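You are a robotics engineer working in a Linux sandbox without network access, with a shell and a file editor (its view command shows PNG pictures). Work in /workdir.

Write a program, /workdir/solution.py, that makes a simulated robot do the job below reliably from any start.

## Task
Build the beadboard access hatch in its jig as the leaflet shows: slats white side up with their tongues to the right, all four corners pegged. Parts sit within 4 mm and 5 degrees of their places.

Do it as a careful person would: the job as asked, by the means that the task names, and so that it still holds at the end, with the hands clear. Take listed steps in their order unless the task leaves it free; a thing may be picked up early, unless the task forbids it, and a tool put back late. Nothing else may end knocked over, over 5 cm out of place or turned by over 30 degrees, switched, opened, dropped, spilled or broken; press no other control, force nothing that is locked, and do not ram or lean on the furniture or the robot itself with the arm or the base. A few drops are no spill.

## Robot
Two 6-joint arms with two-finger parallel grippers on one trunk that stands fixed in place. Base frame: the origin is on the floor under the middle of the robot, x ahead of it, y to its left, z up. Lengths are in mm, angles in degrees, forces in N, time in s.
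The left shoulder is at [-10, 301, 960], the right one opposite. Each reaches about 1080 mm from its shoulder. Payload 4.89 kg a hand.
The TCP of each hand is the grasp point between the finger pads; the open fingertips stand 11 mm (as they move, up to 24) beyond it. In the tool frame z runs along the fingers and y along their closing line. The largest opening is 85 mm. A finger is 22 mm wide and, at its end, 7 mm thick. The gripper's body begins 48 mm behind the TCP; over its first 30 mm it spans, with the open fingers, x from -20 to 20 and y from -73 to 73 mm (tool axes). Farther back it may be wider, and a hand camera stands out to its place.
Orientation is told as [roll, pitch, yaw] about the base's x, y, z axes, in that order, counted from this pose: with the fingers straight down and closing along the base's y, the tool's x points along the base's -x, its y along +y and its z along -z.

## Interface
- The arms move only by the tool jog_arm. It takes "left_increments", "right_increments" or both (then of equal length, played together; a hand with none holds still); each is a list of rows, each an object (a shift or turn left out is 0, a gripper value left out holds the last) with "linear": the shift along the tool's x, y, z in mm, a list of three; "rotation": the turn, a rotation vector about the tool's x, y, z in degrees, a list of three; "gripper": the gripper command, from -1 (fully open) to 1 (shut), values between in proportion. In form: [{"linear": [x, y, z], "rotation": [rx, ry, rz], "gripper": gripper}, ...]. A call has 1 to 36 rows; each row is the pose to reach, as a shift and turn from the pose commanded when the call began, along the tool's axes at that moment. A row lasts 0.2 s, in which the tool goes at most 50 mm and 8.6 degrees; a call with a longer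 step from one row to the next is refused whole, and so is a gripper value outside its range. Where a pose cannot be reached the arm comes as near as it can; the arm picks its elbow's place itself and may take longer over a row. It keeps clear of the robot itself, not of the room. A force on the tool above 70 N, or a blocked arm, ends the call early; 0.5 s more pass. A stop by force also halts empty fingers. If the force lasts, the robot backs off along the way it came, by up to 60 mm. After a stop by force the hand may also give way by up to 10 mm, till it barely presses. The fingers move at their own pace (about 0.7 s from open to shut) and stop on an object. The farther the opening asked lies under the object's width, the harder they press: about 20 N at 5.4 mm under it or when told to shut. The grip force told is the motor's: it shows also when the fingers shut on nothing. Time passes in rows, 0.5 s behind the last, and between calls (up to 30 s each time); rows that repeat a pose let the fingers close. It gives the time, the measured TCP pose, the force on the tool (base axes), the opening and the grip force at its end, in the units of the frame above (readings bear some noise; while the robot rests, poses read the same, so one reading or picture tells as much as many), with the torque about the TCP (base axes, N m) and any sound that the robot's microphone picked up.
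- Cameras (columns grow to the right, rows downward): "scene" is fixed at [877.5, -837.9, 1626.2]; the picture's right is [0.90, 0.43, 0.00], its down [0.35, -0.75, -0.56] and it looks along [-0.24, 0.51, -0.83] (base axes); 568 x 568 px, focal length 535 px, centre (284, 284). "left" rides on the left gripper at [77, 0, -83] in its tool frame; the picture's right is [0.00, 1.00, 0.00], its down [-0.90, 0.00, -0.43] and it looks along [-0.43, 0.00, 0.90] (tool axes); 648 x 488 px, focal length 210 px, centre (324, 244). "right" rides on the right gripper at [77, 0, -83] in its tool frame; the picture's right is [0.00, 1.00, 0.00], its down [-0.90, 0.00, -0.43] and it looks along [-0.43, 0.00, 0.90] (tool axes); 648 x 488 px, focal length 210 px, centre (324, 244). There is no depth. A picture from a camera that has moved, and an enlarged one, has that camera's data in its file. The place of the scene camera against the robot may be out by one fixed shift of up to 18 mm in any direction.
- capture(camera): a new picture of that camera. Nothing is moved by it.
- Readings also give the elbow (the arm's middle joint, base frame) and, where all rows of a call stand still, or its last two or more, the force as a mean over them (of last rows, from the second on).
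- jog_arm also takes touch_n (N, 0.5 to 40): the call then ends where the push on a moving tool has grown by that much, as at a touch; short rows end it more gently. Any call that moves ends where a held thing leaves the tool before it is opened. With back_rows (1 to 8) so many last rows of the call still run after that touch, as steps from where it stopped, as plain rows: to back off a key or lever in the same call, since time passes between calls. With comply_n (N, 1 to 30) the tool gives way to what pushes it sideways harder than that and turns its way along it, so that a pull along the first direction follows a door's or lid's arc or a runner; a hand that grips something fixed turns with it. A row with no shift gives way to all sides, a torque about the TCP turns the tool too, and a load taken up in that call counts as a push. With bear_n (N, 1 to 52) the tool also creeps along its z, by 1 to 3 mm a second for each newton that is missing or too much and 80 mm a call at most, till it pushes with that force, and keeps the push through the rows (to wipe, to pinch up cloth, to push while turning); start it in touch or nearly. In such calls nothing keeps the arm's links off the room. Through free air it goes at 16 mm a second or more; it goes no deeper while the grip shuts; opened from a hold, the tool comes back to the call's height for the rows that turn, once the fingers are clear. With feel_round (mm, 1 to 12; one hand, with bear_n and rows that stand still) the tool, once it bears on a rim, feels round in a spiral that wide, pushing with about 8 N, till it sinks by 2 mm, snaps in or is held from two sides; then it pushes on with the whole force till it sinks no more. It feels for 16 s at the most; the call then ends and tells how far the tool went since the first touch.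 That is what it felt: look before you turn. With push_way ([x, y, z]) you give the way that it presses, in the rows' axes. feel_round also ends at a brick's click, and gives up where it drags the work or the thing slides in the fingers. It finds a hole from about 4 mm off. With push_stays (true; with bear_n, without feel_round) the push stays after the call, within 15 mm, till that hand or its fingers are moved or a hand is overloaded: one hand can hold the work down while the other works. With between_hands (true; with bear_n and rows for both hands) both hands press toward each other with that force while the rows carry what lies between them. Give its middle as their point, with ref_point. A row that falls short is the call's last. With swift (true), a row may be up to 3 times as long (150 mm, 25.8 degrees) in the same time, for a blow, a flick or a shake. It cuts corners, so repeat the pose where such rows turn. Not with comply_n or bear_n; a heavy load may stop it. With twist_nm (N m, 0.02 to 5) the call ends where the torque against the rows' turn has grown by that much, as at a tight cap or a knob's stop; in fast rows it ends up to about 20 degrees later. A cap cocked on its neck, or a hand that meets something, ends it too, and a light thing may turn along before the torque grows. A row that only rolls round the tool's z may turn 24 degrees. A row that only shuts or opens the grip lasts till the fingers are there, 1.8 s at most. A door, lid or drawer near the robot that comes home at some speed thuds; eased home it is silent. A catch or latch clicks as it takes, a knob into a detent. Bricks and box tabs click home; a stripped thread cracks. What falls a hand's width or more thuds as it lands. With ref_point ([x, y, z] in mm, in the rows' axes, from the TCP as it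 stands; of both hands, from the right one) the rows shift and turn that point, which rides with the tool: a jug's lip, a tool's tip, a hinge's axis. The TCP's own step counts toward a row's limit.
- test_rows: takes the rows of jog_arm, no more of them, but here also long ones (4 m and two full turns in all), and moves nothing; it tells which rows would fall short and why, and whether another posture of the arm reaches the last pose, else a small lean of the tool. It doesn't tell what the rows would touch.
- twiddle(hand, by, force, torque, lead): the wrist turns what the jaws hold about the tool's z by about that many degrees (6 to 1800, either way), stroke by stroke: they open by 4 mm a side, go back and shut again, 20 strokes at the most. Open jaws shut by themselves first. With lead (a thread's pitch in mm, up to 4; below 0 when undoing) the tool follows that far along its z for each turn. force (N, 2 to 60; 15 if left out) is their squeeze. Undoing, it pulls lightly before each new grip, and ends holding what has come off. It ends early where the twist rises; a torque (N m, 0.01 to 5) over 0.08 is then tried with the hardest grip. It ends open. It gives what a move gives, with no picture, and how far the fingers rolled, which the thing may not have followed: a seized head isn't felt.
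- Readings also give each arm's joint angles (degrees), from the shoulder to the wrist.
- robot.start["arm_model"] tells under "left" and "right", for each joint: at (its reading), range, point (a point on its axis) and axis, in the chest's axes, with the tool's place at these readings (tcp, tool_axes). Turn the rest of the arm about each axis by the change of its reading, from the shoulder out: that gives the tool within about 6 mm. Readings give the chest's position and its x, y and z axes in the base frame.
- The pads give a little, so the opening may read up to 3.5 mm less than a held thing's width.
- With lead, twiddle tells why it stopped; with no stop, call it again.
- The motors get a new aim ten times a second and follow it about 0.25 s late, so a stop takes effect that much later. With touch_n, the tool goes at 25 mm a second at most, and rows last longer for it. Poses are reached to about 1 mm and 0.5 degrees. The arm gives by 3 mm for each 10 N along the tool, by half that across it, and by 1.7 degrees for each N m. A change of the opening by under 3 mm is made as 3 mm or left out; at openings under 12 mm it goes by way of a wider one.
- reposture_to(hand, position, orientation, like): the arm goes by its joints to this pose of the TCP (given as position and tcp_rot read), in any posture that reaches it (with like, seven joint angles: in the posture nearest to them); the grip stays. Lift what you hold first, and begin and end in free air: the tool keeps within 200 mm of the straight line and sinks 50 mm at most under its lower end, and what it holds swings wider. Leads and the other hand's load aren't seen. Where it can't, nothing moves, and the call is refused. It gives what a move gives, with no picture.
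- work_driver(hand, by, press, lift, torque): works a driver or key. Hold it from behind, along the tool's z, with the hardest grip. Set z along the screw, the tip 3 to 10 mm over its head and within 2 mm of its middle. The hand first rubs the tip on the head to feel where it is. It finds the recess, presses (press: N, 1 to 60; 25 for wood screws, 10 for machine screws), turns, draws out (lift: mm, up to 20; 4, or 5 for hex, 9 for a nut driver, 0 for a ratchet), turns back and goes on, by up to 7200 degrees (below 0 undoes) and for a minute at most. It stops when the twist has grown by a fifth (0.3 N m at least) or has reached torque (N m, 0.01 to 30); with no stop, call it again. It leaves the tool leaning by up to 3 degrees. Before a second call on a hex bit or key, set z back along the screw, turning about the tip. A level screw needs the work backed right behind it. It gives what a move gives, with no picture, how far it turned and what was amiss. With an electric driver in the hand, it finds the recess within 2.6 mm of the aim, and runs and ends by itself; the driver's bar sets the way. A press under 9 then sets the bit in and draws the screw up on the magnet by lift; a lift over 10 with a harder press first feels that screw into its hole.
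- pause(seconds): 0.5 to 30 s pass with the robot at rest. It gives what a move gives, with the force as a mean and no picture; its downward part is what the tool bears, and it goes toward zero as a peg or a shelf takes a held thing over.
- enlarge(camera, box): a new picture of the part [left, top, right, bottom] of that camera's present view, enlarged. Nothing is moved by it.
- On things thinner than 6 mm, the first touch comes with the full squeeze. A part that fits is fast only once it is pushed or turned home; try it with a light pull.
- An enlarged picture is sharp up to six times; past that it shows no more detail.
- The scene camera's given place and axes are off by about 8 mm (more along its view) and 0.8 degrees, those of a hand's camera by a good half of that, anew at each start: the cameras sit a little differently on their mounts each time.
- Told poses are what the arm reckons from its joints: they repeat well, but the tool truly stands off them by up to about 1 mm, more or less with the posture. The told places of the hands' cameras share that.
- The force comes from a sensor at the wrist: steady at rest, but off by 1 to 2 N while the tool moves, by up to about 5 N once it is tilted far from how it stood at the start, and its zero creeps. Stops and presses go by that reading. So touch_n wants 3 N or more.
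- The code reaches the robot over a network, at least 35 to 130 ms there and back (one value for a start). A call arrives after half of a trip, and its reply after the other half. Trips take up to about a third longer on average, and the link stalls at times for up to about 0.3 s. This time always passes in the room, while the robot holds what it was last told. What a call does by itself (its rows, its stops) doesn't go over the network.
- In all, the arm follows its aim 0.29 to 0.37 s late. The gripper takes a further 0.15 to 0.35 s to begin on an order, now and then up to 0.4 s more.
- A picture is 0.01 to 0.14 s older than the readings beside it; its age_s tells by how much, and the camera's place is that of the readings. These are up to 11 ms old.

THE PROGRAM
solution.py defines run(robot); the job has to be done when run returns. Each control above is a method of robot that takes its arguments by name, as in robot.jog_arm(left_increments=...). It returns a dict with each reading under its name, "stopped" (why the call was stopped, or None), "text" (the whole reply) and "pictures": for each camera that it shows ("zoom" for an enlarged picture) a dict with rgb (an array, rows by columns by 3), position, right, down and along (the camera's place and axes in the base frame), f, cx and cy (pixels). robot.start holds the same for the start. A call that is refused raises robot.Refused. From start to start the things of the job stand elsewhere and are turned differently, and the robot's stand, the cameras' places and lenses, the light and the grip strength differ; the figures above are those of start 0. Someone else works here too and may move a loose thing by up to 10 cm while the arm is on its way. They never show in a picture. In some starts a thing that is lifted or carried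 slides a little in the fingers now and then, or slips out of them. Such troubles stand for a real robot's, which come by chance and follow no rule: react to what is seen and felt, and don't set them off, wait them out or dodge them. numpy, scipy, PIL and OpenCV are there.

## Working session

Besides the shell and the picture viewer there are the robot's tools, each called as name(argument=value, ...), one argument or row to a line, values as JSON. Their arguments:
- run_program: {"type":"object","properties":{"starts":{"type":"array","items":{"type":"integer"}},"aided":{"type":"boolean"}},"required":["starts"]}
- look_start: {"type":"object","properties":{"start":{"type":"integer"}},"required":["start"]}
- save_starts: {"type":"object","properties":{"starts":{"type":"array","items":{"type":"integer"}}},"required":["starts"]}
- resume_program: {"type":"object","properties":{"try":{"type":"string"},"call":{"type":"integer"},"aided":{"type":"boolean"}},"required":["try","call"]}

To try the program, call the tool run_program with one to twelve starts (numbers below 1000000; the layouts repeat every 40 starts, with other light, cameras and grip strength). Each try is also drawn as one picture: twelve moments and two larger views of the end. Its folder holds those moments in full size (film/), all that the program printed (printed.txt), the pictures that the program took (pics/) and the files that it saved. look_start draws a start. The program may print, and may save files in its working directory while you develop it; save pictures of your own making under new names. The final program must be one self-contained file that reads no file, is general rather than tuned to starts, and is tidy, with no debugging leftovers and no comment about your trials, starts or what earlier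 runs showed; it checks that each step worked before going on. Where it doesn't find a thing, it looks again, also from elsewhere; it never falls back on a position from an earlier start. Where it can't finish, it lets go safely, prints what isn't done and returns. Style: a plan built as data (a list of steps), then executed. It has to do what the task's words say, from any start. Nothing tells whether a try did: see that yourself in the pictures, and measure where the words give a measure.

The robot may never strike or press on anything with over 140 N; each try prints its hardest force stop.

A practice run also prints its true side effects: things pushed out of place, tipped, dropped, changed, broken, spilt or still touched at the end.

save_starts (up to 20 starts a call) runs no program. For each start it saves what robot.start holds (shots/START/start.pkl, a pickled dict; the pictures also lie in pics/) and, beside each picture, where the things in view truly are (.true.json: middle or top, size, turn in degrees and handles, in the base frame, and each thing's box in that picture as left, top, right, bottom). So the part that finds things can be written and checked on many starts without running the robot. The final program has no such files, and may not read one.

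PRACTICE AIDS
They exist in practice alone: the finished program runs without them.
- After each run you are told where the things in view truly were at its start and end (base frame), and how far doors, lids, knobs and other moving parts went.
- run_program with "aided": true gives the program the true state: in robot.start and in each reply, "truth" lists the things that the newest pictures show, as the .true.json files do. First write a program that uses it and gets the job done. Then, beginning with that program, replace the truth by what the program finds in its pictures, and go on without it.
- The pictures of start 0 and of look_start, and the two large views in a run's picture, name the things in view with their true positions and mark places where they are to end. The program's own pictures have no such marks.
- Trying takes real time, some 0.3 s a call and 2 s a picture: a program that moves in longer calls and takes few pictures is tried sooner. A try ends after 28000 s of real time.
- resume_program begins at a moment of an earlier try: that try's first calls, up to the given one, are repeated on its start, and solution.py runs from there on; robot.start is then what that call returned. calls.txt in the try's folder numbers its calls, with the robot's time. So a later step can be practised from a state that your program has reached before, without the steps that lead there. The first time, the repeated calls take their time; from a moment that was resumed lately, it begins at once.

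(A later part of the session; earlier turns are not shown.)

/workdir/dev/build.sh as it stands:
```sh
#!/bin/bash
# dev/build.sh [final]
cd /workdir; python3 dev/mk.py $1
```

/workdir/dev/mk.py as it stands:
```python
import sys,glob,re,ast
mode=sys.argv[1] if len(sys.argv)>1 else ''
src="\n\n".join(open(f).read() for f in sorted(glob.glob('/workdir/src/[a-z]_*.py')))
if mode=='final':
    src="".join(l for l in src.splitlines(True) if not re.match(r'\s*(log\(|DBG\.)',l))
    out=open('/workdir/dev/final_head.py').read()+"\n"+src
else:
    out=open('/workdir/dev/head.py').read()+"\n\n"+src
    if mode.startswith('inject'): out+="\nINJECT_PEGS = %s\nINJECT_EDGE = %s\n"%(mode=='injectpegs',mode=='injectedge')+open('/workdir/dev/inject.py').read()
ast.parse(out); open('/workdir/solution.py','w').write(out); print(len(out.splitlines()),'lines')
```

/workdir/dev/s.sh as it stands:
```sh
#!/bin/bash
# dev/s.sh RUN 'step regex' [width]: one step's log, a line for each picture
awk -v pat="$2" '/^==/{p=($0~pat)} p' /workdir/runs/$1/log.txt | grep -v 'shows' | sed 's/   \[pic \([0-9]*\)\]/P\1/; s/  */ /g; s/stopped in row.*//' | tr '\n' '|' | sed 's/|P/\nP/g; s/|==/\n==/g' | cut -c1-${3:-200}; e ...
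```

```bash
cd /workdir; dev/build.sh final; for s in 17 27 57 67; do dev/s.sh 028_start$s 'peg the' 420 | grep 'plan\|TROUB' | sed 's/| grip \([0-9.]*\) [0-9.]* \(\[[^]]*\]\) \[[^]]*\]/| g\1 \2/; s/grip plan \([-0-9.a-z]*\) [^|]*/gp \1/' | head -7; echo; done
```

```text
1805 lines
P16| peg read [ 85.09 -144.4 -5.49] axis [ 0.81 -0.56 0.18] overlap 0.91| gp -4.34| rough plan 5.14 45.09 [ 78.25 -144.4 15.07 0. 0. 90. ]| g24.40 [ 3.25 -4.71 0.83]| TROUBLE the hand was stopped on its way: 
P20| peg read [ 69.78 -148.58 -26.46] axis [ 0.58 -0.74 -0.34] overlap 0.51| TROUBLE no loose peg was found [ 85.62 -145.09 66.64] 60.10
P24| peg read [ 68.36 -147.77 -30.88] axis [ 0.54 -0.72 -0.44] overlap 0.47| TROUBLE no loose peg was found [ 85.13 -145.29 65.94] 60.10
P28| peg read [ 70.12 -149.47 -28.27] axis [ 0.51 -0.7 -0.51] overlap 0.51| TROUBLE no loose peg was found [ 85.12 -145.72 66.24] 60.10
P32| peg read [ 68.71 -147.62 -28.92] axis [ 0.64 -0.77 0. ] overlap 0.44| TROUBLE no loose peg was found [ 85.06 -145.08 65.94] 60.10
P36| peg read [ 71.51 -150.51 -25.12] axis [ 0.51 -0.68 -0.52] overlap 0.54| TROUBLE no loose peg was found [ 84.98 -145.29 65.94] 60.10
P40| peg read [ 69.18 -148.25 -27.42] axis [ 0.56 -0.73 -0.39] overlap 0.49| TROUBLE no loose peg was found [ 85.48 -145.09 66.34] 60.10

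P10| peg read [ 180.01 -146.18 -5.2 ] axis [ 0.78 -0.61 0.11] overlap 0.89| gp -4.69| rough plan 2.59 41.36 [ 175. -146.18 14.9 0. 0. 90. ]| straightened 4 [-51.78 -0.06 7.01] [ 0.14 -0.28 1.1 ]
P12| peg read [ 180.01 -145.99 -5.62] axis [ 0.78 -0.61 0.12] overlap 0.89| gp -4.54| rough plan 2.78 41.34 [ 175. -145.99 14.93 0. 0. 90. ]| straightened 4 [-52.2 0.45 6.68] [-0.21 -0.64 1.4 ]
P14| peg read [ 179.99 -146.25 -4.69] axis [ 0.78 -0.61 0.16] overlap 0.89| gp -4.73| rough plan 2.52 42.68 [ 174.32 -146.25 15.04 0. 0. 90. ]| straightened 4 [-51.69 0.36 6.88] [-0.07 -0.21 0.9 ]
P16| peg read [ 180.2 -146.16 -5.81] axis [ 0.78 -0.61 0.12] overlap 0.89| gp -4.67| rough plan 2.61 41.35 [ 175.2 -146.16 14.92 0. 0. 90. ]| straightened 4 [-51.9 0.13 6.89] [-0.42 -0.57 1.3 ]
P18| peg read [ 179.91 -146.38 -4.58] axis [ 0.78 -0.61 0.15] overlap 0.88| TROUBLE the peg cannot be gripped by its head [ 191.89 -146.25 66.31] 60.50
P22| peg read [ 179.93 -146.41 -4.83] axis [ 0.78 -0.61 0.12] overlap 0.89| gp -4.92| rough plan 3.41 44.49 [ 173.37 -142.41 14.93 0. 0. 90. ]| straightened 2 [-51.49 -0.06 6.88] [-0.14 -0.14 1.3 ]
P24| peg read [ 179.99 -146.2 -5.55] axis [ 0.78 -0.61 0.12] overlap 0.89| gp -4.71| rough plan 2.57 41.37 [ 174.98 -146.2 14.91 0. 0. 90. ]| straightened 4 [-51.9 0.38 7. ] [0.14 0. 0.9 ]

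P12| peg read [ 87.1 -144.98 -5.08] axis [ 0.82 -0.56 0.13] overlap 0.91| gp -4.52| rough plan 3.68 45.25 [ 80.17 -144.98 14.93 0. 0. 90. ]| straightened 4 [-51.9 -0.03 7.15] [-0.78 -0.36 1.3 ]
P14| peg read [ 87.01 -144.97 -4.7 ] axis [ 0.82 -0.56 0.12] overlap 0.91| gp -4.53| rough plan 3.69 45.29 [ 80.07 -144.97 14.93 0. 0. 90. ]| straightened 4 [-52.01 -0.11 6.95] [-0.28 -0.42 0.9 ]
P16| peg read [ 87.18 -144.94 -4.8 ] axis [ 0.82 -0.56 0.12] overlap 0.90| gp -4.55| rough plan 3.72 45.27 [ 80.25 -144.94 14.91 0. 0. 90. ]| straightened 4 [-52.4 -0.35 7.27] [-0.63 -0.92 1.3 ]
P18| peg read [ 86.96 -144.97 -4.32] axis [ 0.82 -0.56 0.14] overlap 0.91| gp -4.47| rough plan 3.69 45.21 [ 80.05 -144.97 14.96 0. 0. 90. ]| straightened 4 [-51.68 0.17 6.92] [-0.14 -0.42 1.3 ]
P20| peg read [ 86.85 -144.99 -4.33] axis [ 0.82 -0.56 0.15] overlap 0.91| TROUBLE the peg cannot be gripped by its head [ 98.73 -144.69 65.48] 59.60
P24| peg read [ 87.02 -144.73 -5.11] axis [ 0.82 -0.56 0.11] overlap 0.91| gp -4.59| rough plan 3.93 45.36 [ 80.05 -144.73 14.88 0. 0. 90. ]| straightened 4 [-51.81 0.29 6.9 ] [-0.49 -0.21 0.2 ]
P26| peg read [ 87.01 -144.84 -3.62] axis [ 0.82 -0.56 0.13] overlap 0.90| gp -4.07| rough plan 3.82 45.29 [ 80.07 -144.84 15.38 0. 0. 90. ]| straightened 4 [-51.73 -0.24 6.6 ] [-0.99 -0.99 1.6 ]

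P10| peg read [ 180.05 -145.97 -4.97] axis [ 0.78 -0.62 0.08] overlap 0.88| gp -5.40| rough plan 2.97 44.53 [ 173.47 -141.97 14.79 0. 0. 90. ]| straightened 2 [-51.96 -0.53 7. ] [-0.99 0.28 1.7 ]
P12| peg read [ 179.89 -145.98 -4.83] axis [ 0.78 -0.61 0.13] overlap 0.89| gp -5.41| rough plan 2.98 44.45 [ 173.34 -141.98 14.95 0. 0. 90. ]| straightened 2 [-51.87 -0.16 6.64] [-0.99 0.71 1. ]
P14| peg read [ 179.96 -145.88 -4.66] axis [ 0.78 -0.61 0.16] overlap 0.89| gp -5.27| rough plan 2.88 44.36 [ 173.45 -141.88 15.03 0. 0. 90. ]| straightened 2 [-51.93 1.01 3.86] [-0.63 1.49 0.5 ]
P16| peg read [ 179.87 -146.01 -4.25] axis [ 0.78 -0.61 0.14] overlap 0.89| gp -5.40| rough plan 3.01 44.45 [ 173.32 -142.01 15. 0. 0. 90. ]| straightened 2 [-51.27 1.14 3.09] [-0.64 0.92 1.1 ]
P18| peg read [ 179.87 -145.65 -5.18] axis [ 0.78 -0.61 0.14] overlap 0.89| TROUBLE the peg cannot be gripped by its head [ 192.19 -145.81 66.59] 60.80
P22| peg read [ 179.86 -145.8 -4.65] axis [ 0.78 -0.61 0.14] overlap 0.89| gp -5.24| rough plan 2.80 44.46 [ 173.31 -141.8 14.98 0. 0. 90. ]| straightened 2 [-51.69 0.94 4.01] [-0.78 0.64 0.3 ]
P24| peg read [ 180. -145.95 -4.41] axis [ 0.78 -0.61 0.16] overlap 0.89| gp -5.35| rough plan 2.95 44.39 [ 173.48 -141.95 15.02 0. 0. 90. ]| straightened 2 [-51.69 1.37 2.37] [-0.56 0.99 0.5 ]
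```

```bash
cd /workdir; ls; wc -l src/*.py; cat src/g_job.py
```

```text
dev
pics
runs
shots
solution.py
src
start0
   77 src/a_geometry.py
  149 src/b_arm.py
  261 src/c_view.py
  337 src/d_things.py
  130 src/e_grips.py
  286 src/f_hand.py
  578 src/g_job.py
 1818 total
# ---------------------------------------------------------------- the job

Part = namedtuple("Part", "name shape pose")
Corner = namedtuple("Corner", "name stile hole")

LEFT_STILE = Part("left stile", STILE, shift(22.5) @ turn(z=90))
RIGHT_STILE = Part("right stile", STILE, shift(227.5) @ turn(z=-90))
RAILS = [Part("near rail", RAIL, shift(125, -87.5) @ turn(z=180)), Part("far rail", RAIL, shift(125, 87.5))]
SLATS = [Part(f"{rank} slat", SLAT, shift(60.5 + 42.2 * n, 0, PLATE_TOP) @ turn(z=90))
         for n, rank in enumerate(("first", "second", "third", "fourth"))]
CORNERS = [Corner("far left corner", LEFT_STILE, (32, 91.5, HATCH_TOP)),
           Corner("far right corner", RIGHT_STILE, (218, 91.5, HATCH_TOP)),
           Corner("near left corner", LEFT_STILE, (32, -91.5, HATCH_TOP)),
           Corner("near right corner", RIGHT_STILE, (218, -91.5, HATCH_TOP))]

BAR_VIEWS = [hand_at(-150, -20, 280), hand_at(-260, -20, 260, 180), hand_at(-180, -100, 200), hand_at(-180, 60, 200),
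             hand_at(120, -40, 260)]
SLAT_VIEWS = [hand_at(300, -30, 190, 180, 25), hand_at(290, -140, 150, 180, 25), hand_at(300, 40, 150, 180, 25),
              hand_at(120, -40, 260, 180)]
PEG_VIEWS = [hand_at(170, -130, 190, 90), hand_at(-10, -50, 190, 90), hand_at(330, -60, 190, 90),
             hand_at(150, 60, 230, 90), hand_at(-180, -60, 220, 90)]
HATCH_VIEWS = [hand_at(125, 35, 170, 90), hand_at(110, 0, 200, 60)]
HEAD_WAY = -60.0  # the heading of a lying peg with which the leaning hand best gets at its head


def on_bench(x, y):
    return within(x, y, (-450, 640), (-260, 175)) & ~within(x, y, (-100, 640), (145, 175))


def on_hatch(x, y):
    return within(x, y, (0, 250), (-110, 110))


def in_the_way(pose):
    """Whether a thing lies on the jig or in front of it."""
    return bool(within(*pose[:2, 3], (-40, 320), (-260, 175)))


def count_near(points, point, radius):
    return sum(np.linalg.norm((point - other)[:2]) < radius for other in points)


def engaged(part, pose):
    """Whether a board has begun to slide into this part's place, so that lifting it would lift the rest."""
    x, y, z = (pose - part.pose)[:3, 3]
    way = 222 - part.pose[0, 3] if part.shape is SLAT else 23
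    return -4 < x < way and abs(y) < 6 and abs(z) < 4 and apart(pose, part.pose)[1] < 8


class Job:
    """The steps of the job. A step that raises Trouble can be begun anew after `recover`."""

    def __init__(self, robot):
        self.robot, self.hand = robot, Hand(robot)
        self.arm = self.hand.arm
        self.mishaps = Trouble, ValueError, robot.Refused
        self.built = {}       # the parts that are in their places, by name, as (shape, pose)
        self.vacated = []     # where boards lay flat, as (shape, pose): room to set things down
        self.setbacks = 0     # how often the present step has gone wrong
        self.tried = []       # the places of things reached for in vain
        self.strewn = []      # the places where loose pegs were seen or put down
        self.left_at = None   # where the fingers lost or put down a thing that is yet to be built in
        self.released = None  # the pose in which they let go of the part that is yet to be seated
        self.stuck = set()    # the corners whose holes have a peg in them
        self.blocks = []      # the block in which pegs may stand, if there is one, as (shape, pose)

    def attempt(self, title, step, details):
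        """Carries a step out, with a few fresh beginnings; tells whether it worked."""
        for self.setbacks in range(8):
            try:
                step(self, *details)
                return True
            except self.mishaps as trouble:
                print(f"Trouble with '{title}': {trouble}")
                log("  TROUBLE", str(trouble)[:160], self.arm.pose[:3, 3], self.arm.gap)
                self.recover()
        return False

    def recover(self):
        """Leaves the hand empty and in free air."""
        hand = self.hand
        for put_away in (self.set_aside, self.set_aside, self.stand_clear):
            try:
                if hand.load is not None:
                    self.left_at = hand.carried
                if hand.holds():
                    put_away()
                hand.load = None
                self.arm.fly(hand.aloft(self.arm.aim))
                return
            except self.mishaps as trouble:
                print("Trouble with freeing the hand:", trouble)

    def get_ready(self):
        other = Arm(self.robot, "left")
        other.fly(at_height(other.aim, max(1100.0, other.aim[2, 3])), hand_at(300, 520, 1150))
        self.hand.find_jig()
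        view = self.hand.look(PEG_VIEWS[0])
        pegs = [view.on_level(pixel, 8.0) for _, pixel in peg_patches(view, self.hand.floor_red)]
        bare = view.without(box_corners((-13, 13), (-13, 13), (-12, 20)) + peg for peg in pegs)
        blocks = boards_in([(bare, BENCH)], [BLOCK], lambda x, y: within(x, y, (0, 250), (-250, -135)))
        self.blocks = [(BLOCK, at_height(levelled(block.pose), BENCH)) for block in blocks[:1]]
        log("  block", [six(pose) for _, pose in self.blocks])

    def stand_clear(self):
        """Sets down on the spot what the fingers may hold, and lifts the hand."""
        if self.hand.holds():
            self.arm.touches(at_height(self.arm.aim, BENCH), 4.0, 4.0)
            self.hand.let_go(self.arm.gap + 9)
        self.arm.move(raised(self.arm.aim, 40))

    # ------------------------------------------------------------ finding and fetching

    def known(self):
        """What is built, and the block for the pegs, as (shape, pose)."""
        return [*self.built.values(), *self.blocks]

    def obstacles(self):
        return FIXTURES + [solid_of(shape, pose) for shape, pose in self.known()]

    def unbuilt(self, view):
        return view.without(shape.box(pose, 1.0) for shape, pose in self.known())

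    def views(self, poses):
        """Views from these poses, or from as near as the arm gets; after a mishap, first of where the thing was left."""
        if self.left_at is not None:
            x, y = self.left_at[:2, 3]
            poses = [hand_at(x, y + 50, 190, 90), hand_at(x + 50, y, 190), *poses]
        for pose in poses:
            near = [T for T in (shift(y=-back) @ pose for back in (0, 40, 80)) if self.arm.reaches(T)]
            if near:
                yield self.hand.look(near[0])

    def tries_at(self, point):
        return count_near(self.tried, point, 12)

    def loose_boards(self, view, shape):
        """The boards like this shape in a view. After a setback they are also sought on the jig and on the hatch."""
        searches = [(self.unbuilt(view), BATTEN_TOP if shape is SLAT else BENCH)]
        if self.setbacks:
            holes = [hole for kind, pose in self.built.values() if kind in like(STILE) for hole in apply(pose, kind.marks[:, 0])]
            plugged = view.without(hole + box_corners((-6, 6), (-6, 6), (0,)) for hole in holes)
            searches += [(self.unbuilt(view), FENCE_TOP), (plugged, HATCH_TOP)]
        boards = [(board.shape, board.pose) for board in boards_in(searches, like(shape), on_bench)
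                  if not beyond_bench(view, board) and not any(taken_for(view, board, *known) for known in self.known())]
        log("  seen", [(kind.name, *pose[:3, 3].round().tolist(), round(heading(pose)), round(slope(pose))) for kind, pose in boards])
        return boards

    def choose_board(self, shape, yaw):
        """The loose board of this shape that is best to take: its pose and the obstacles round it.

        A board that the fingers have lost comes first, as it may lie in the way.
        """
        options = []
        for view in self.views(SLAT_VIEWS if shape is SLAT else BAR_VIEWS):
            boards = self.loose_boards(view, shape)
            for pose in (pose for kind, pose in boards if kind is shape):
                others = [board for board in boards if board[1] is not pose]
                obstacles = self.obstacles() + [solid_of(*other) for other in others]
                if self.hand.within_reach(shape, pose):
                    merit = best_grip(shape, pose, yaw, obstacles)[0]
                else:
                    merit = -1 - 12 * any(within(*(other - pose)[:2, 3], (-150, 150), (-300, 0)) for _, other in others)
                merit += 12 * in_the_way(pose) - 5 * self.tries_at(pose[:3, 3]) - pose[1, 3] / 500
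                if self.left_at is not None and np.linalg.norm((pose - self.left_at)[:2, 3]) > 130:
                    merit -= 8
                options.append((merit, pose, obstacles))
            if any(merit > -3 for merit, _, _ in options):
                break
        if not options:
            raise Trouble(f"no loose {shape.name} was found")
        return max(options, key=lambda option: option[0])[1:]

    def free_places(self, shape):
        """Where a thing of this shape may be put down, the best first."""
        def drawback(spot):
            tool = hand_at(*spot[:2, 3], 14, HEAD_WAY, 54)
            handy = self.arm.reaches(tool) and clearance(tool, 27, self.obstacles()) > 0
            return count_near(self.strewn, spot[:3, 3], 55) > 0, not handy, abs(spot[1, 3] + 80)

        places = [pose for kind, pose in self.vacated[::-1] if kind is not SLAT or shape is SLAT]
        if shape is PEG:
            return sorted((place @ shift(x) for place in places for x in (0, -70, 70)), key=drawback)
        return places + [shift(260) @ turn(z=90)] * (RIGHT_STILE.name not in self.built)

    def lying_at(self, place):
        """The poses in which the load may be let go so that it comes to lie at this place, the best first."""
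        hand = self.hand
        if hand.load is PEG:  # as nearly lying as may be
            pose = min((hand_at(0, 0, 0, 0, lean) @ hand.held for lean in range(0, 46, 15)), key=lambda T: abs(T[2, 2] - 0.15))
            pose = turn(z=HEAD_WAY - np.degrees(np.arctan2(pose[1, 2], pose[0, 2]))) @ pose
            poses = [shift(*(place - pose)[:3, 3]) @ pose]
        elif on_edge(hand.carried):  # tipped so far that it falls flat
            poses = [hand.load.rolled(place @ shift(y=8 * side), roll(hand.carried) + 50 * side) for side in (1, -1)]
        else:
            poses = [place @ turn(x=roll(hand.carried))]
        return [raised(pose, place[2, 3] - hand.load.box(pose)[:, 2].min()) for pose in poses]

    def set_aside(self):
        """Puts what the fingers hold down where a board has lain."""
        hand, shape = self.hand, self.hand.load
        for place in self.free_places(shape):
            place = place @ turn(z=180 * (abs(heading(inverse(place) @ hand.carried)) > 90))
            for pose in self.lying_at(place):
                tool = pose @ inverse(hand.held)
                if clearance(tool, 24, [LEAFLET]) > 0 and self.arm.reaches(hand.aloft(tool)) and hand.put_down(pose):
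                    self.left_at = pose
                    self.strewn += [pose[:3, 3]] * (shape is PEG)
                    return
        raise Trouble(f"there is no room to put the {shape.name} down")

    def fetch(self, part, yaw):
        """Takes a loose board with the hand at this yaw to it. One that lies awkwardly is first laid down elsewhere."""
        hand, shape = self.hand, part.shape
        for _ in range(5):
            pose, obstacles = self.choose_board(shape, yaw)
            if engaged(part, pose):
                self.released = pose
                raise Trouble(f"the {part.name} is in its grooves already")
            if not hand.within_reach(shape, pose):
                hand.draw_nearer(shape, pose)
                self.left_at = None
                continue
            direct = hand.gets_at(shape, pose, yaw)
            self.tried.append(pose[:3, 3])
            pose = hand.take_board(shape, pose, yaw if direct else yaw + 180, obstacles, self.tries_at(pose[:3, 3]) > 1)
            self.tried.pop()
            self.left_at = None
            if direct and abs(roll(pose)) < 6:
                if slope(pose) < 2.5 and pose[2, 3] < BATTEN_TOP + 2 and not in_the_way(pose):
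                    self.vacated.append((shape, pose))
                return
            self.set_aside()
        raise Trouble(f"the {shape.name} cannot be taken as it lies")

    def bring(self, part, place, yaw):
        """Fetches a board for this part and holds it over a place, with the hand at this yaw."""
        hand = self.hand
        self.fetch(part, round(yaw - heading(place)) % 360)
        hand.see_board()
        hand.travel(at_height(place, 33) @ inverse(hand.held))
        hand.see_board()

    # ------------------------------------------------------------ building

    def lower(self, place, above, force):
        """Lowers the board to the jig's floor; where it catches, it is tried a little aside."""
        hand, arm = self.hand, self.arm
        if hand.carried[2, 3] > above + 5 and arm.touches(at_height(place, above) @ inverse(hand.held), 8.0, 4.0):
            self.recover()
            self.left_at = place
            raise Trouble("the board was stopped over the jig")
        for _ in range(6):
            arm.line_up(at_height(place, above) @ inverse(hand.held))
            arm.touches(at_height(place, -6) @ inverse(hand.held), force)
            log("  lowered", hand.carried[:3, 3] - [*place[:2, 3], 0], heading(inverse(place) @ hand.carried), arm.force, arm.moment)
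            if abs(hand.carried[2, 3]) < 1.2 and hand.holds():
                return
            hand.see_board()
            caught = hand.carried
            log("  caught", caught[:3, 3] - [*place[:2, 3], 0], "pitch", np.degrees(caught[2, 0]))
            if hand.load.box(caught)[:, 2].max() < hand.load.size[2] + 2.5 or arm.pose[2, 3] < tip_length(arm.gap) + 1:
                return
            if abs(caught[2, 0]) > 0.02:
                place = place @ shift(x=-0.8 * np.sign(caught[2, 0]))
            else:
                inward = np.sign(apply(inverse(place), (125, 0, 0))[1])
                place = place @ shift(y=0.7 * (inward if caught[2, 3] > PLATE_TOP + 1 else -inward))
            arm.move(raised(arm.aim, 10))
        raise Jammed(f"the {hand.load.name} does not go down into the jig")

    def slide(self, way, force):
        """Slides the board till it meets something; gives its pose then."""
        self.arm.touches(shift(*way) @ self.arm.aim, force)
        log("  slid", np.array(way), bool(self.arm.stopped), self.hand.carried[:3, 3], heading(self.hand.carried), self.arm.force, self.arm.moment)
        return self.hand.carried

    def leave(self):
        self.released, self.left_at = self.hand.carried, None
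        self.hand.let_go(self.hand.load.size[1] + 7)

    def middle(self):
        """The y midway between the two rails."""
< truncated lines 301-304 >
...t.pose
        self.bring(part, place, 90)
        self.lower(place, 13, 10.0)
        self.arm.move(raised(self.arm.aim, 1))
        self.slide((-6, 0, 0), 5.0)
        self.leave()

    def slide_rail(self, part):
        side = np.sign(part.pose[1, 3])
        place = shift(31, -0.4 * side) @ part.pose
        self.bring(part, place, 0)
        self.lower(place, 13, 10.0)
        self.arm.move(raised(self.arm.aim, 0.3))
        self.slide((0, 6 * side, 0), 8.0)
        for aside, up in ((0, 0), (-0.6, 0.4), (0.6, -0.4), (1.2, 0)):
            start = self.arm.aim
            if self.slide((-42, 0, 0), 8.0)[0, 3] < part.pose[0, 3] + 5:
                break
            self.arm.move(shift(0, aside * side, up) @ start)
        self.leave()

    def slide_slat(self, part):
        hand, arm = self.hand, self.arm
        place = shift(238.5, self.middle()) @ turn(z=90)
        self.bring(part, place, 90)
        self.lower(place, 20, 5.0)
        tips = apply(inverse(hand.held), (0, 0, tip_length(arm.gap)))[2]
        if not 0.6 < tips < 3.5 or slope(hand.held) > 2:
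            hand.regrip(SLAT.grip_height)
            self.lower(place, 4, 5.0)
        floor = arm.pose[2, 3]
        for up in (0, -0.7, 0.7, 0, -1.3, 1.3):
            start = at_height(place @ inverse(hand.held), floor + PLATE_TOP + up)
            arm.line_up(start)
            log("  level", arm.pose[2, 3] - floor - PLATE_TOP, hand.carried[1, 3])
            if self.slide((part.pose[0, 3] + 18 - place[0, 3], 0, 0), 10.0)[0, 3] < 215:
                return self.leave()
            arm.move(start)
        raise Jammed("the slat does not enter the rails' grooves")

    def slide_stile(self, part):
        hand, arm = self.hand, self.arm
        place = shift(30, self.middle()) @ part.pose
        self.bring(part, place, 90)
        self.lower(place, 20, 10.0)
        hand.regrip(18.3)
        floor = arm.aim[2, 3]
        arm.line_up(at_height(place @ inverse(hand.held), floor))
        log("  lined", hand.carried[:3, 3], heading(hand.carried))
        for force in (12.0, 12.0, 15.0, 20.0):
            beyond = shift(-12, (arm.aim @ hand.held)[1, 3]) @ part.pose
            arm.touches(at_height(beyond @ inverse(hand.held), floor), force)
            log("  slid on", hand.carried[:3, 3], heading(hand.carried), arm.force, arm.moment)
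            if hand.carried[0, 3] < part.pose[0, 3] + 5:
                break
            # One end has caught on its tenon. The other one leads and is in already: it finds the way.
            leading = np.sign(heading(inverse(place) @ hand.carried))
            eased = shift(*hand.carried[:2, 3] + [2.5, 0]) @ turn(z=heading(place))
            arm.move(at_height(eased @ inverse(hand.held), floor))
            self.slide((0, 3 * leading, 0), 5.0)
        self.leave()

    def see_in_jig(self, part):
        """The pose of the part that was let go in the jig."""
        shape, home = part.shape, part.pose
        there = shift(self.released[0, 3] - home[0, 3]) @ home
        guesses = [there, shift(-5) @ there, shift(5) @ there, at_height(levelled(self.released), home[2, 3]), home]
        end = shape.box(there)[:, 0].max()
        for tool in (hand_at(end - 15, 0.45 * home[1, 3] + 35, 105, 90), hand_at(end - 40, 0.45 * home[1, 3] + 10, 140, 90)):
            view = self.hand.look(tool)
            view = view if part is RIGHT_STILE else self.unbuilt(view)
            fits = [refine(shape.outline, [view], guess, (3, 3, 0, 0, 0, 1), (5, 3, 2, 1.5)) for guess in guesses]
            pose, support = max(fits, key=lambda found: found[1] + shape.marked(view, found[0]))
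            log("  check", (pose - home)[:3, 3], heading(inverse(home) @ pose), support, shape.marked(view, pose))
            if support > 0.4 and shape.marked(view, pose) > 0.5 * shape.clear_mark:
                return pose
        self.released, self.left_at = None, home
        raise Trouble(f"the {part.name} is not seen in the jig")

    def spread_rails(self):
        """Pushes the rails that are built in out against their fences."""
        for side in (np.sign(rail.pose[1, 3]) for rail in RAILS if rail.name in self.built):
            self.hand.push((185, 47 * side, 19.5), (0, 12 * side, 0), 5.0)

    def square_up(self):
        """Pushes the rails that are built in home and against their fences."""
        for rail in RAILS:
            if rail.name in self.built:
                self.hand.push((252, rail.pose[1, 3], PLATE_TOP + 1.5), (-20, 0, 0), 12.0)
        self.spread_rails()

    def build_in(self, put_in, part):
        """Puts a board in, then pushes it home to the left till it is seen to lie in its place."""
        if self.released is None:
            try:
                put_in(self, part)
            except Jammed:
                self.recover()
                self.square_up()
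                raise
        home = part.pose
        half = np.ptp(part.shape.box(home)[:, 0]) / 2
        for force in (12.0, 20.0, 30.0, None):
            pose = self.see_in_jig(part)
            short = pose[0, 3] - home[0, 3]
            distance, angle = apart(pose, home)
            if distance < 3 and angle < 2 and (short < 1.3 or force is None):
                self.built[part.name], self.released = (part.shape, pose), None
                return
            if force:
                if short > 5 and (part is RIGHT_STILE or force > 12):
                    self.spread_rails()
                end = self.hand.push((pose[0, 3] + half + 13, home[1, 3], PLATE_TOP + 1.5), (-short - 20, 0, 0), force)
                self.released = shift(end[0] - half - 6 - pose[0, 3]) @ pose
        raise Trouble(f"the {part.name} does not go home")

    # ------------------------------------------------------------ pegging

    def loose_pegs(self):
        """Rough places of loose pegs, each with those of the pegs seen with it; any reached for in vain come last."""
        later = []
        for view in self.views(PEG_VIEWS):
            seated = [view.project(pose[:3, 3]) for shape, pose in self.built.values() if shape is PEG]
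            pixels = [pixel for _, pixel in peg_patches(view, self.hand.floor_red) if not count_near(seated, pixel, 10)]
            levels = [HATCH_TOP + 8 if on_hatch(*view.on_level(pixel, HATCH_TOP)[:2]) else 8.0 for pixel in pixels]
            places = [place for place in map(view.on_level, pixels, levels) if on_bench(*place[:2])]
            log("  pegs", np.array(places).round().tolist())
            self.strewn += places
            for place in sorted(places, key=lambda place: (not on_hatch(*place[:2]), abs(place[0] - 170))):
                option = place, [other for other in places if other is not place]
                if self.tries_at(place):
                    later.append(option)
                else:
                    yield option
        yield from sorted(later, key=lambda option: self.tries_at(option[0]))

    def choose_peg(self):
        """The first loose peg that a close look confirms: its pose and the obstacles round it."""
        for near, others in self.loose_pegs():
            self.tried.append(near)
            pose = self.hand.find_peg(near)
            if pose is not None and distance_to(self.obstacles(), pose[None, :3, 3]) > -3:
                self.left_at = None
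                others = [place for place in others if not count_near([place], pose[:3, 3], 12)]
                return pose, self.obstacles() + [solid((-10, 10), (-10, 10), (-20, 16), shift(*place)) for place in others]
        raise Trouble("no loose peg was found")

    def fetch_peg(self, hole):
        """Takes a peg for this hole by its head; one that lies awkwardly or was missed twice is first moved elsewhere."""
        hand = self.hand
        pose, obstacles = self.choose_peg()
        for _ in range(4):
            tool, opening, room = roomiest(head_grips(pose, hand.slant_at(*hole[:2])), obstacles)
            log("  grip plan", room, opening, tool is not None and six(tool @ FINGERS_DOWN))
            if room > 0.8 and self.arm.reaches(tool) and count_near(self.tried, pose[:3, 3], 20) < 3:
                return hand.take_peg(pose, tool, opening)
            tool, opening, _ = roomiest(rough_grips(pose), obstacles)
            log("  rough plan", _, opening, six(tool @ FINGERS_DOWN))
            aslant = 0.35 < abs(tool[:3, 1] @ pose[:3, 2]) < 0.92
            if aslant and hand.straighten(pose, obstacles):
                near = pose[:3, 3] + [12 * np.sign(pose[0, 2]), 0, 0]
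            else:
                hand.take_peg(pose, tool, opening)
                self.set_aside()
                near = self.left_at[:3, 3]
            pose = hand.find_peg(near)
            if pose is None:
                raise Trouble("the peg is not where it was moved to")
        raise Trouble("the peg cannot be gripped by its head")

    def set_peg(self, hole):
        """Sticks the held peg into the hole and lets go; gives where the hole was seen."""
        hand, arm = self.hand, self.arm

        def ease(yaw):
            tool = upright(hand.held, hole - [0, 0, 8], yaw)
            return arm.reaches(raised(tool, 21)), min(clearance(tool, 24, self.obstacles()), 4.0)

        yaw = max((90, 45, 135, 0, 180, -45, -90), key=ease)
        felt = False
        for aside in ((0, 0), (0, 0), (1.3, 0), (-1.3, 0), (0, 1.3), (0, -1.3)):
            hand.travel(upright(hand.held, hole + [0, 0, 13], yaw))
            view = hand.close_up(hole + [0, 0, 17], 32)
            hand.see_peg(view, felt)
            beside = view.without(apply(hand.carried, points) for points in (PEG.shank, PEG.head))
            seen, support = refine(HOLE, [beside], shift(*hole), (2, 2, 0, 0, 0, 0), (3, 3, 2, 1.2))
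            log("  hole", seen[:3, 3] - hole, support, yaw)
            if support > 0.7:
                hole = seen[:3, 3]
            tool = upright(hand.held, hole + [*aside, 0], yaw)
            arm.line_up(tool, (0, 1), (0, 0, 1), (3.0, 4.0, 5.0, 2.5))
            log("  at", apply(hand.carried, [0, 0, PEG.tip]) - hole, hand.carried[:3, 2])
            deepest = min(19.0, apply(tool, hand_points(15))[:, 2].min() - HATCH_TOP - 1.5)
            arm.touches(at_height(arm.aim, tool[2, 3] - deepest), 12.0, 1.5)
            tip = apply(hand.carried, [0, 0, PEG.tip]) - hole
            log("  sunk", tip, deepest, arm.force, bool(arm.stopped))
            sunk = tip[2] < -5.5
            if not sunk:
                arm.jog([arm.aim] * 2, bear_n=12, feel_round=3, push_way=(-arm.aim[2, :3]).tolist())
                tip = apply(hand.carried, [0, 0, PEG.tip]) - hole
                sunk = arm.stopped and tip[2] < -5.5
                log("  felt", tip, arm.force, arm.stopped)
            if sunk and hand.holds():
                self.left_at = None
                hand.let_go(24)
                return hole
            hand.held, felt = hand.held @ shift(z=-tip[2]), True
        raise Trouble("the peg does not go into its hole")

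    def close_joint(self, hole):
        """Brings the holes of stile and tenon into line: pushes the joint shut and its two ends flush."""
        side = np.sign(hole[1])
        self.hand.push((272, 68 * side, FENCE_TOP + 1.5), (-32, 0, 0), 20.0)
        self.hand.push((hole[0], 130 * side, FENCE_TOP + 1.5), (0, -18 * side, 0), 8.0)

    def press_peg(self, hole):
        """Presses the peg in this hole home; tells whether it was found there."""
        hand, arm = self.hand, self.arm
        top = hand.pointing(hole + [0, 0, 4 + PEG.top], 5.5)
        for force in (10.0, 20.0, 30.0, 40.0, 10.0):
            hand.travel(raised(top, 26), SHUT)
            touched = arm.touches(raised(top, -8 - force / 2), force, 1.5)
            proud = arm.pose[2, 3] - top[2, 3]
            log("  pressed", force, proud, arm.force, bool(arm.stopped))
            arm.move(raised(top, 26))
            if not touched or not -5 < proud < 19:
                return False
            if proud < 0.7:
                return True
            if force in (10.0, 30.0):
                self.close_joint(hole)
        raise Trouble("the peg does not go home")

    def heads_at(self, holes, tolerance):
        """Where the heads of the pegs in these holes are seen, or None if one is missing."""
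        for tool in HATCH_VIEWS:
            view = self.hand.look(tool, SHUT)
            heads = [view.on_level(pixel, HATCH_TOP + 4) for _, pixel in peg_patches(view, self.hand.floor_red)]
            heads = np.array([*heads, (np.inf,) * 3])
            misses = np.linalg.norm((heads - np.array(holes)[:, None])[..., :2], axis=2)
            log("  heads", (heads[misses.argmin(1)] - holes)[:, :2].ravel())
            if misses.min(1).max() < tolerance:
                return heads[misses.argmin(1)]
        return None

    def peg_corner(self, corner):
        hole = apply(self.built[corner.stile.name][1] @ inverse(corner.stile.pose), corner.hole)
        if corner.name not in self.stuck:
            self.fetch_peg(hole)
            hole = self.set_peg(hole)
            self.stuck.add(corner.name)
        if not self.press_peg(hole) or self.heads_at([hole], 7.0) is None:
            self.stuck.remove(corner.name)
            self.left_at = shift(*hole)
            raise Trouble("the peg is not in its hole")
        self.built[corner.name] = PEG, shift(*hole) @ shift(z=4)

    def inspect(self):
        """The four heads show how the hatch lies; if pegging has shifted it, it is pushed back to the left fence."""
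        holes = np.array([corner.hole for corner in CORNERS])
        for _ in range(3):
            heads = self.heads_at(holes, 12.0)
            if heads is None:
                raise Trouble("not all four pegs are seen in their corners")
            misses = (heads - holes)[:, :2]
            if misses[:, 0].mean() < 1.5 and np.linalg.norm(misses, axis=1).max() < 4:
                return
            self.hand.push((275, 0, PLATE_TOP + 1.5), (-35, 0, 0), 15.0)
        raise Trouble("the hatch does not lie in its place")


PLAN = [
    ("find the jig", Job.get_ready),
    ("lay the left stile into the jig", Job.build_in, Job.lay_stile, LEFT_STILE),
    *[(f"slide the {rail.name} into the left stile", Job.build_in, Job.slide_rail, rail) for rail in RAILS],
    *[(f"slide the {slat.name} into the grooves", Job.build_in, Job.slide_slat, slat) for slat in SLATS],
    ("spread the rails to the fences", Job.spread_rails),
    ("slide the right stile onto the tenons", Job.build_in, Job.slide_stile, RIGHT_STILE),
    *[(f"peg the {corner.name}", Job.peg_corner, corner) for corner in CORNERS],
    ("look the hatch over", Job.inspect),
]


def run(robot):
    job = Job(robot)
    for number, (title, step, *details) in enumerate(PLAN):
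        log("==", title)
        if not job.attempt(title, step, details):
            print("Not done:", "; ".join(title for title, *_ in PLAN[number:]))
            break
    job.stand_clear()
    DBG.save(job)
```

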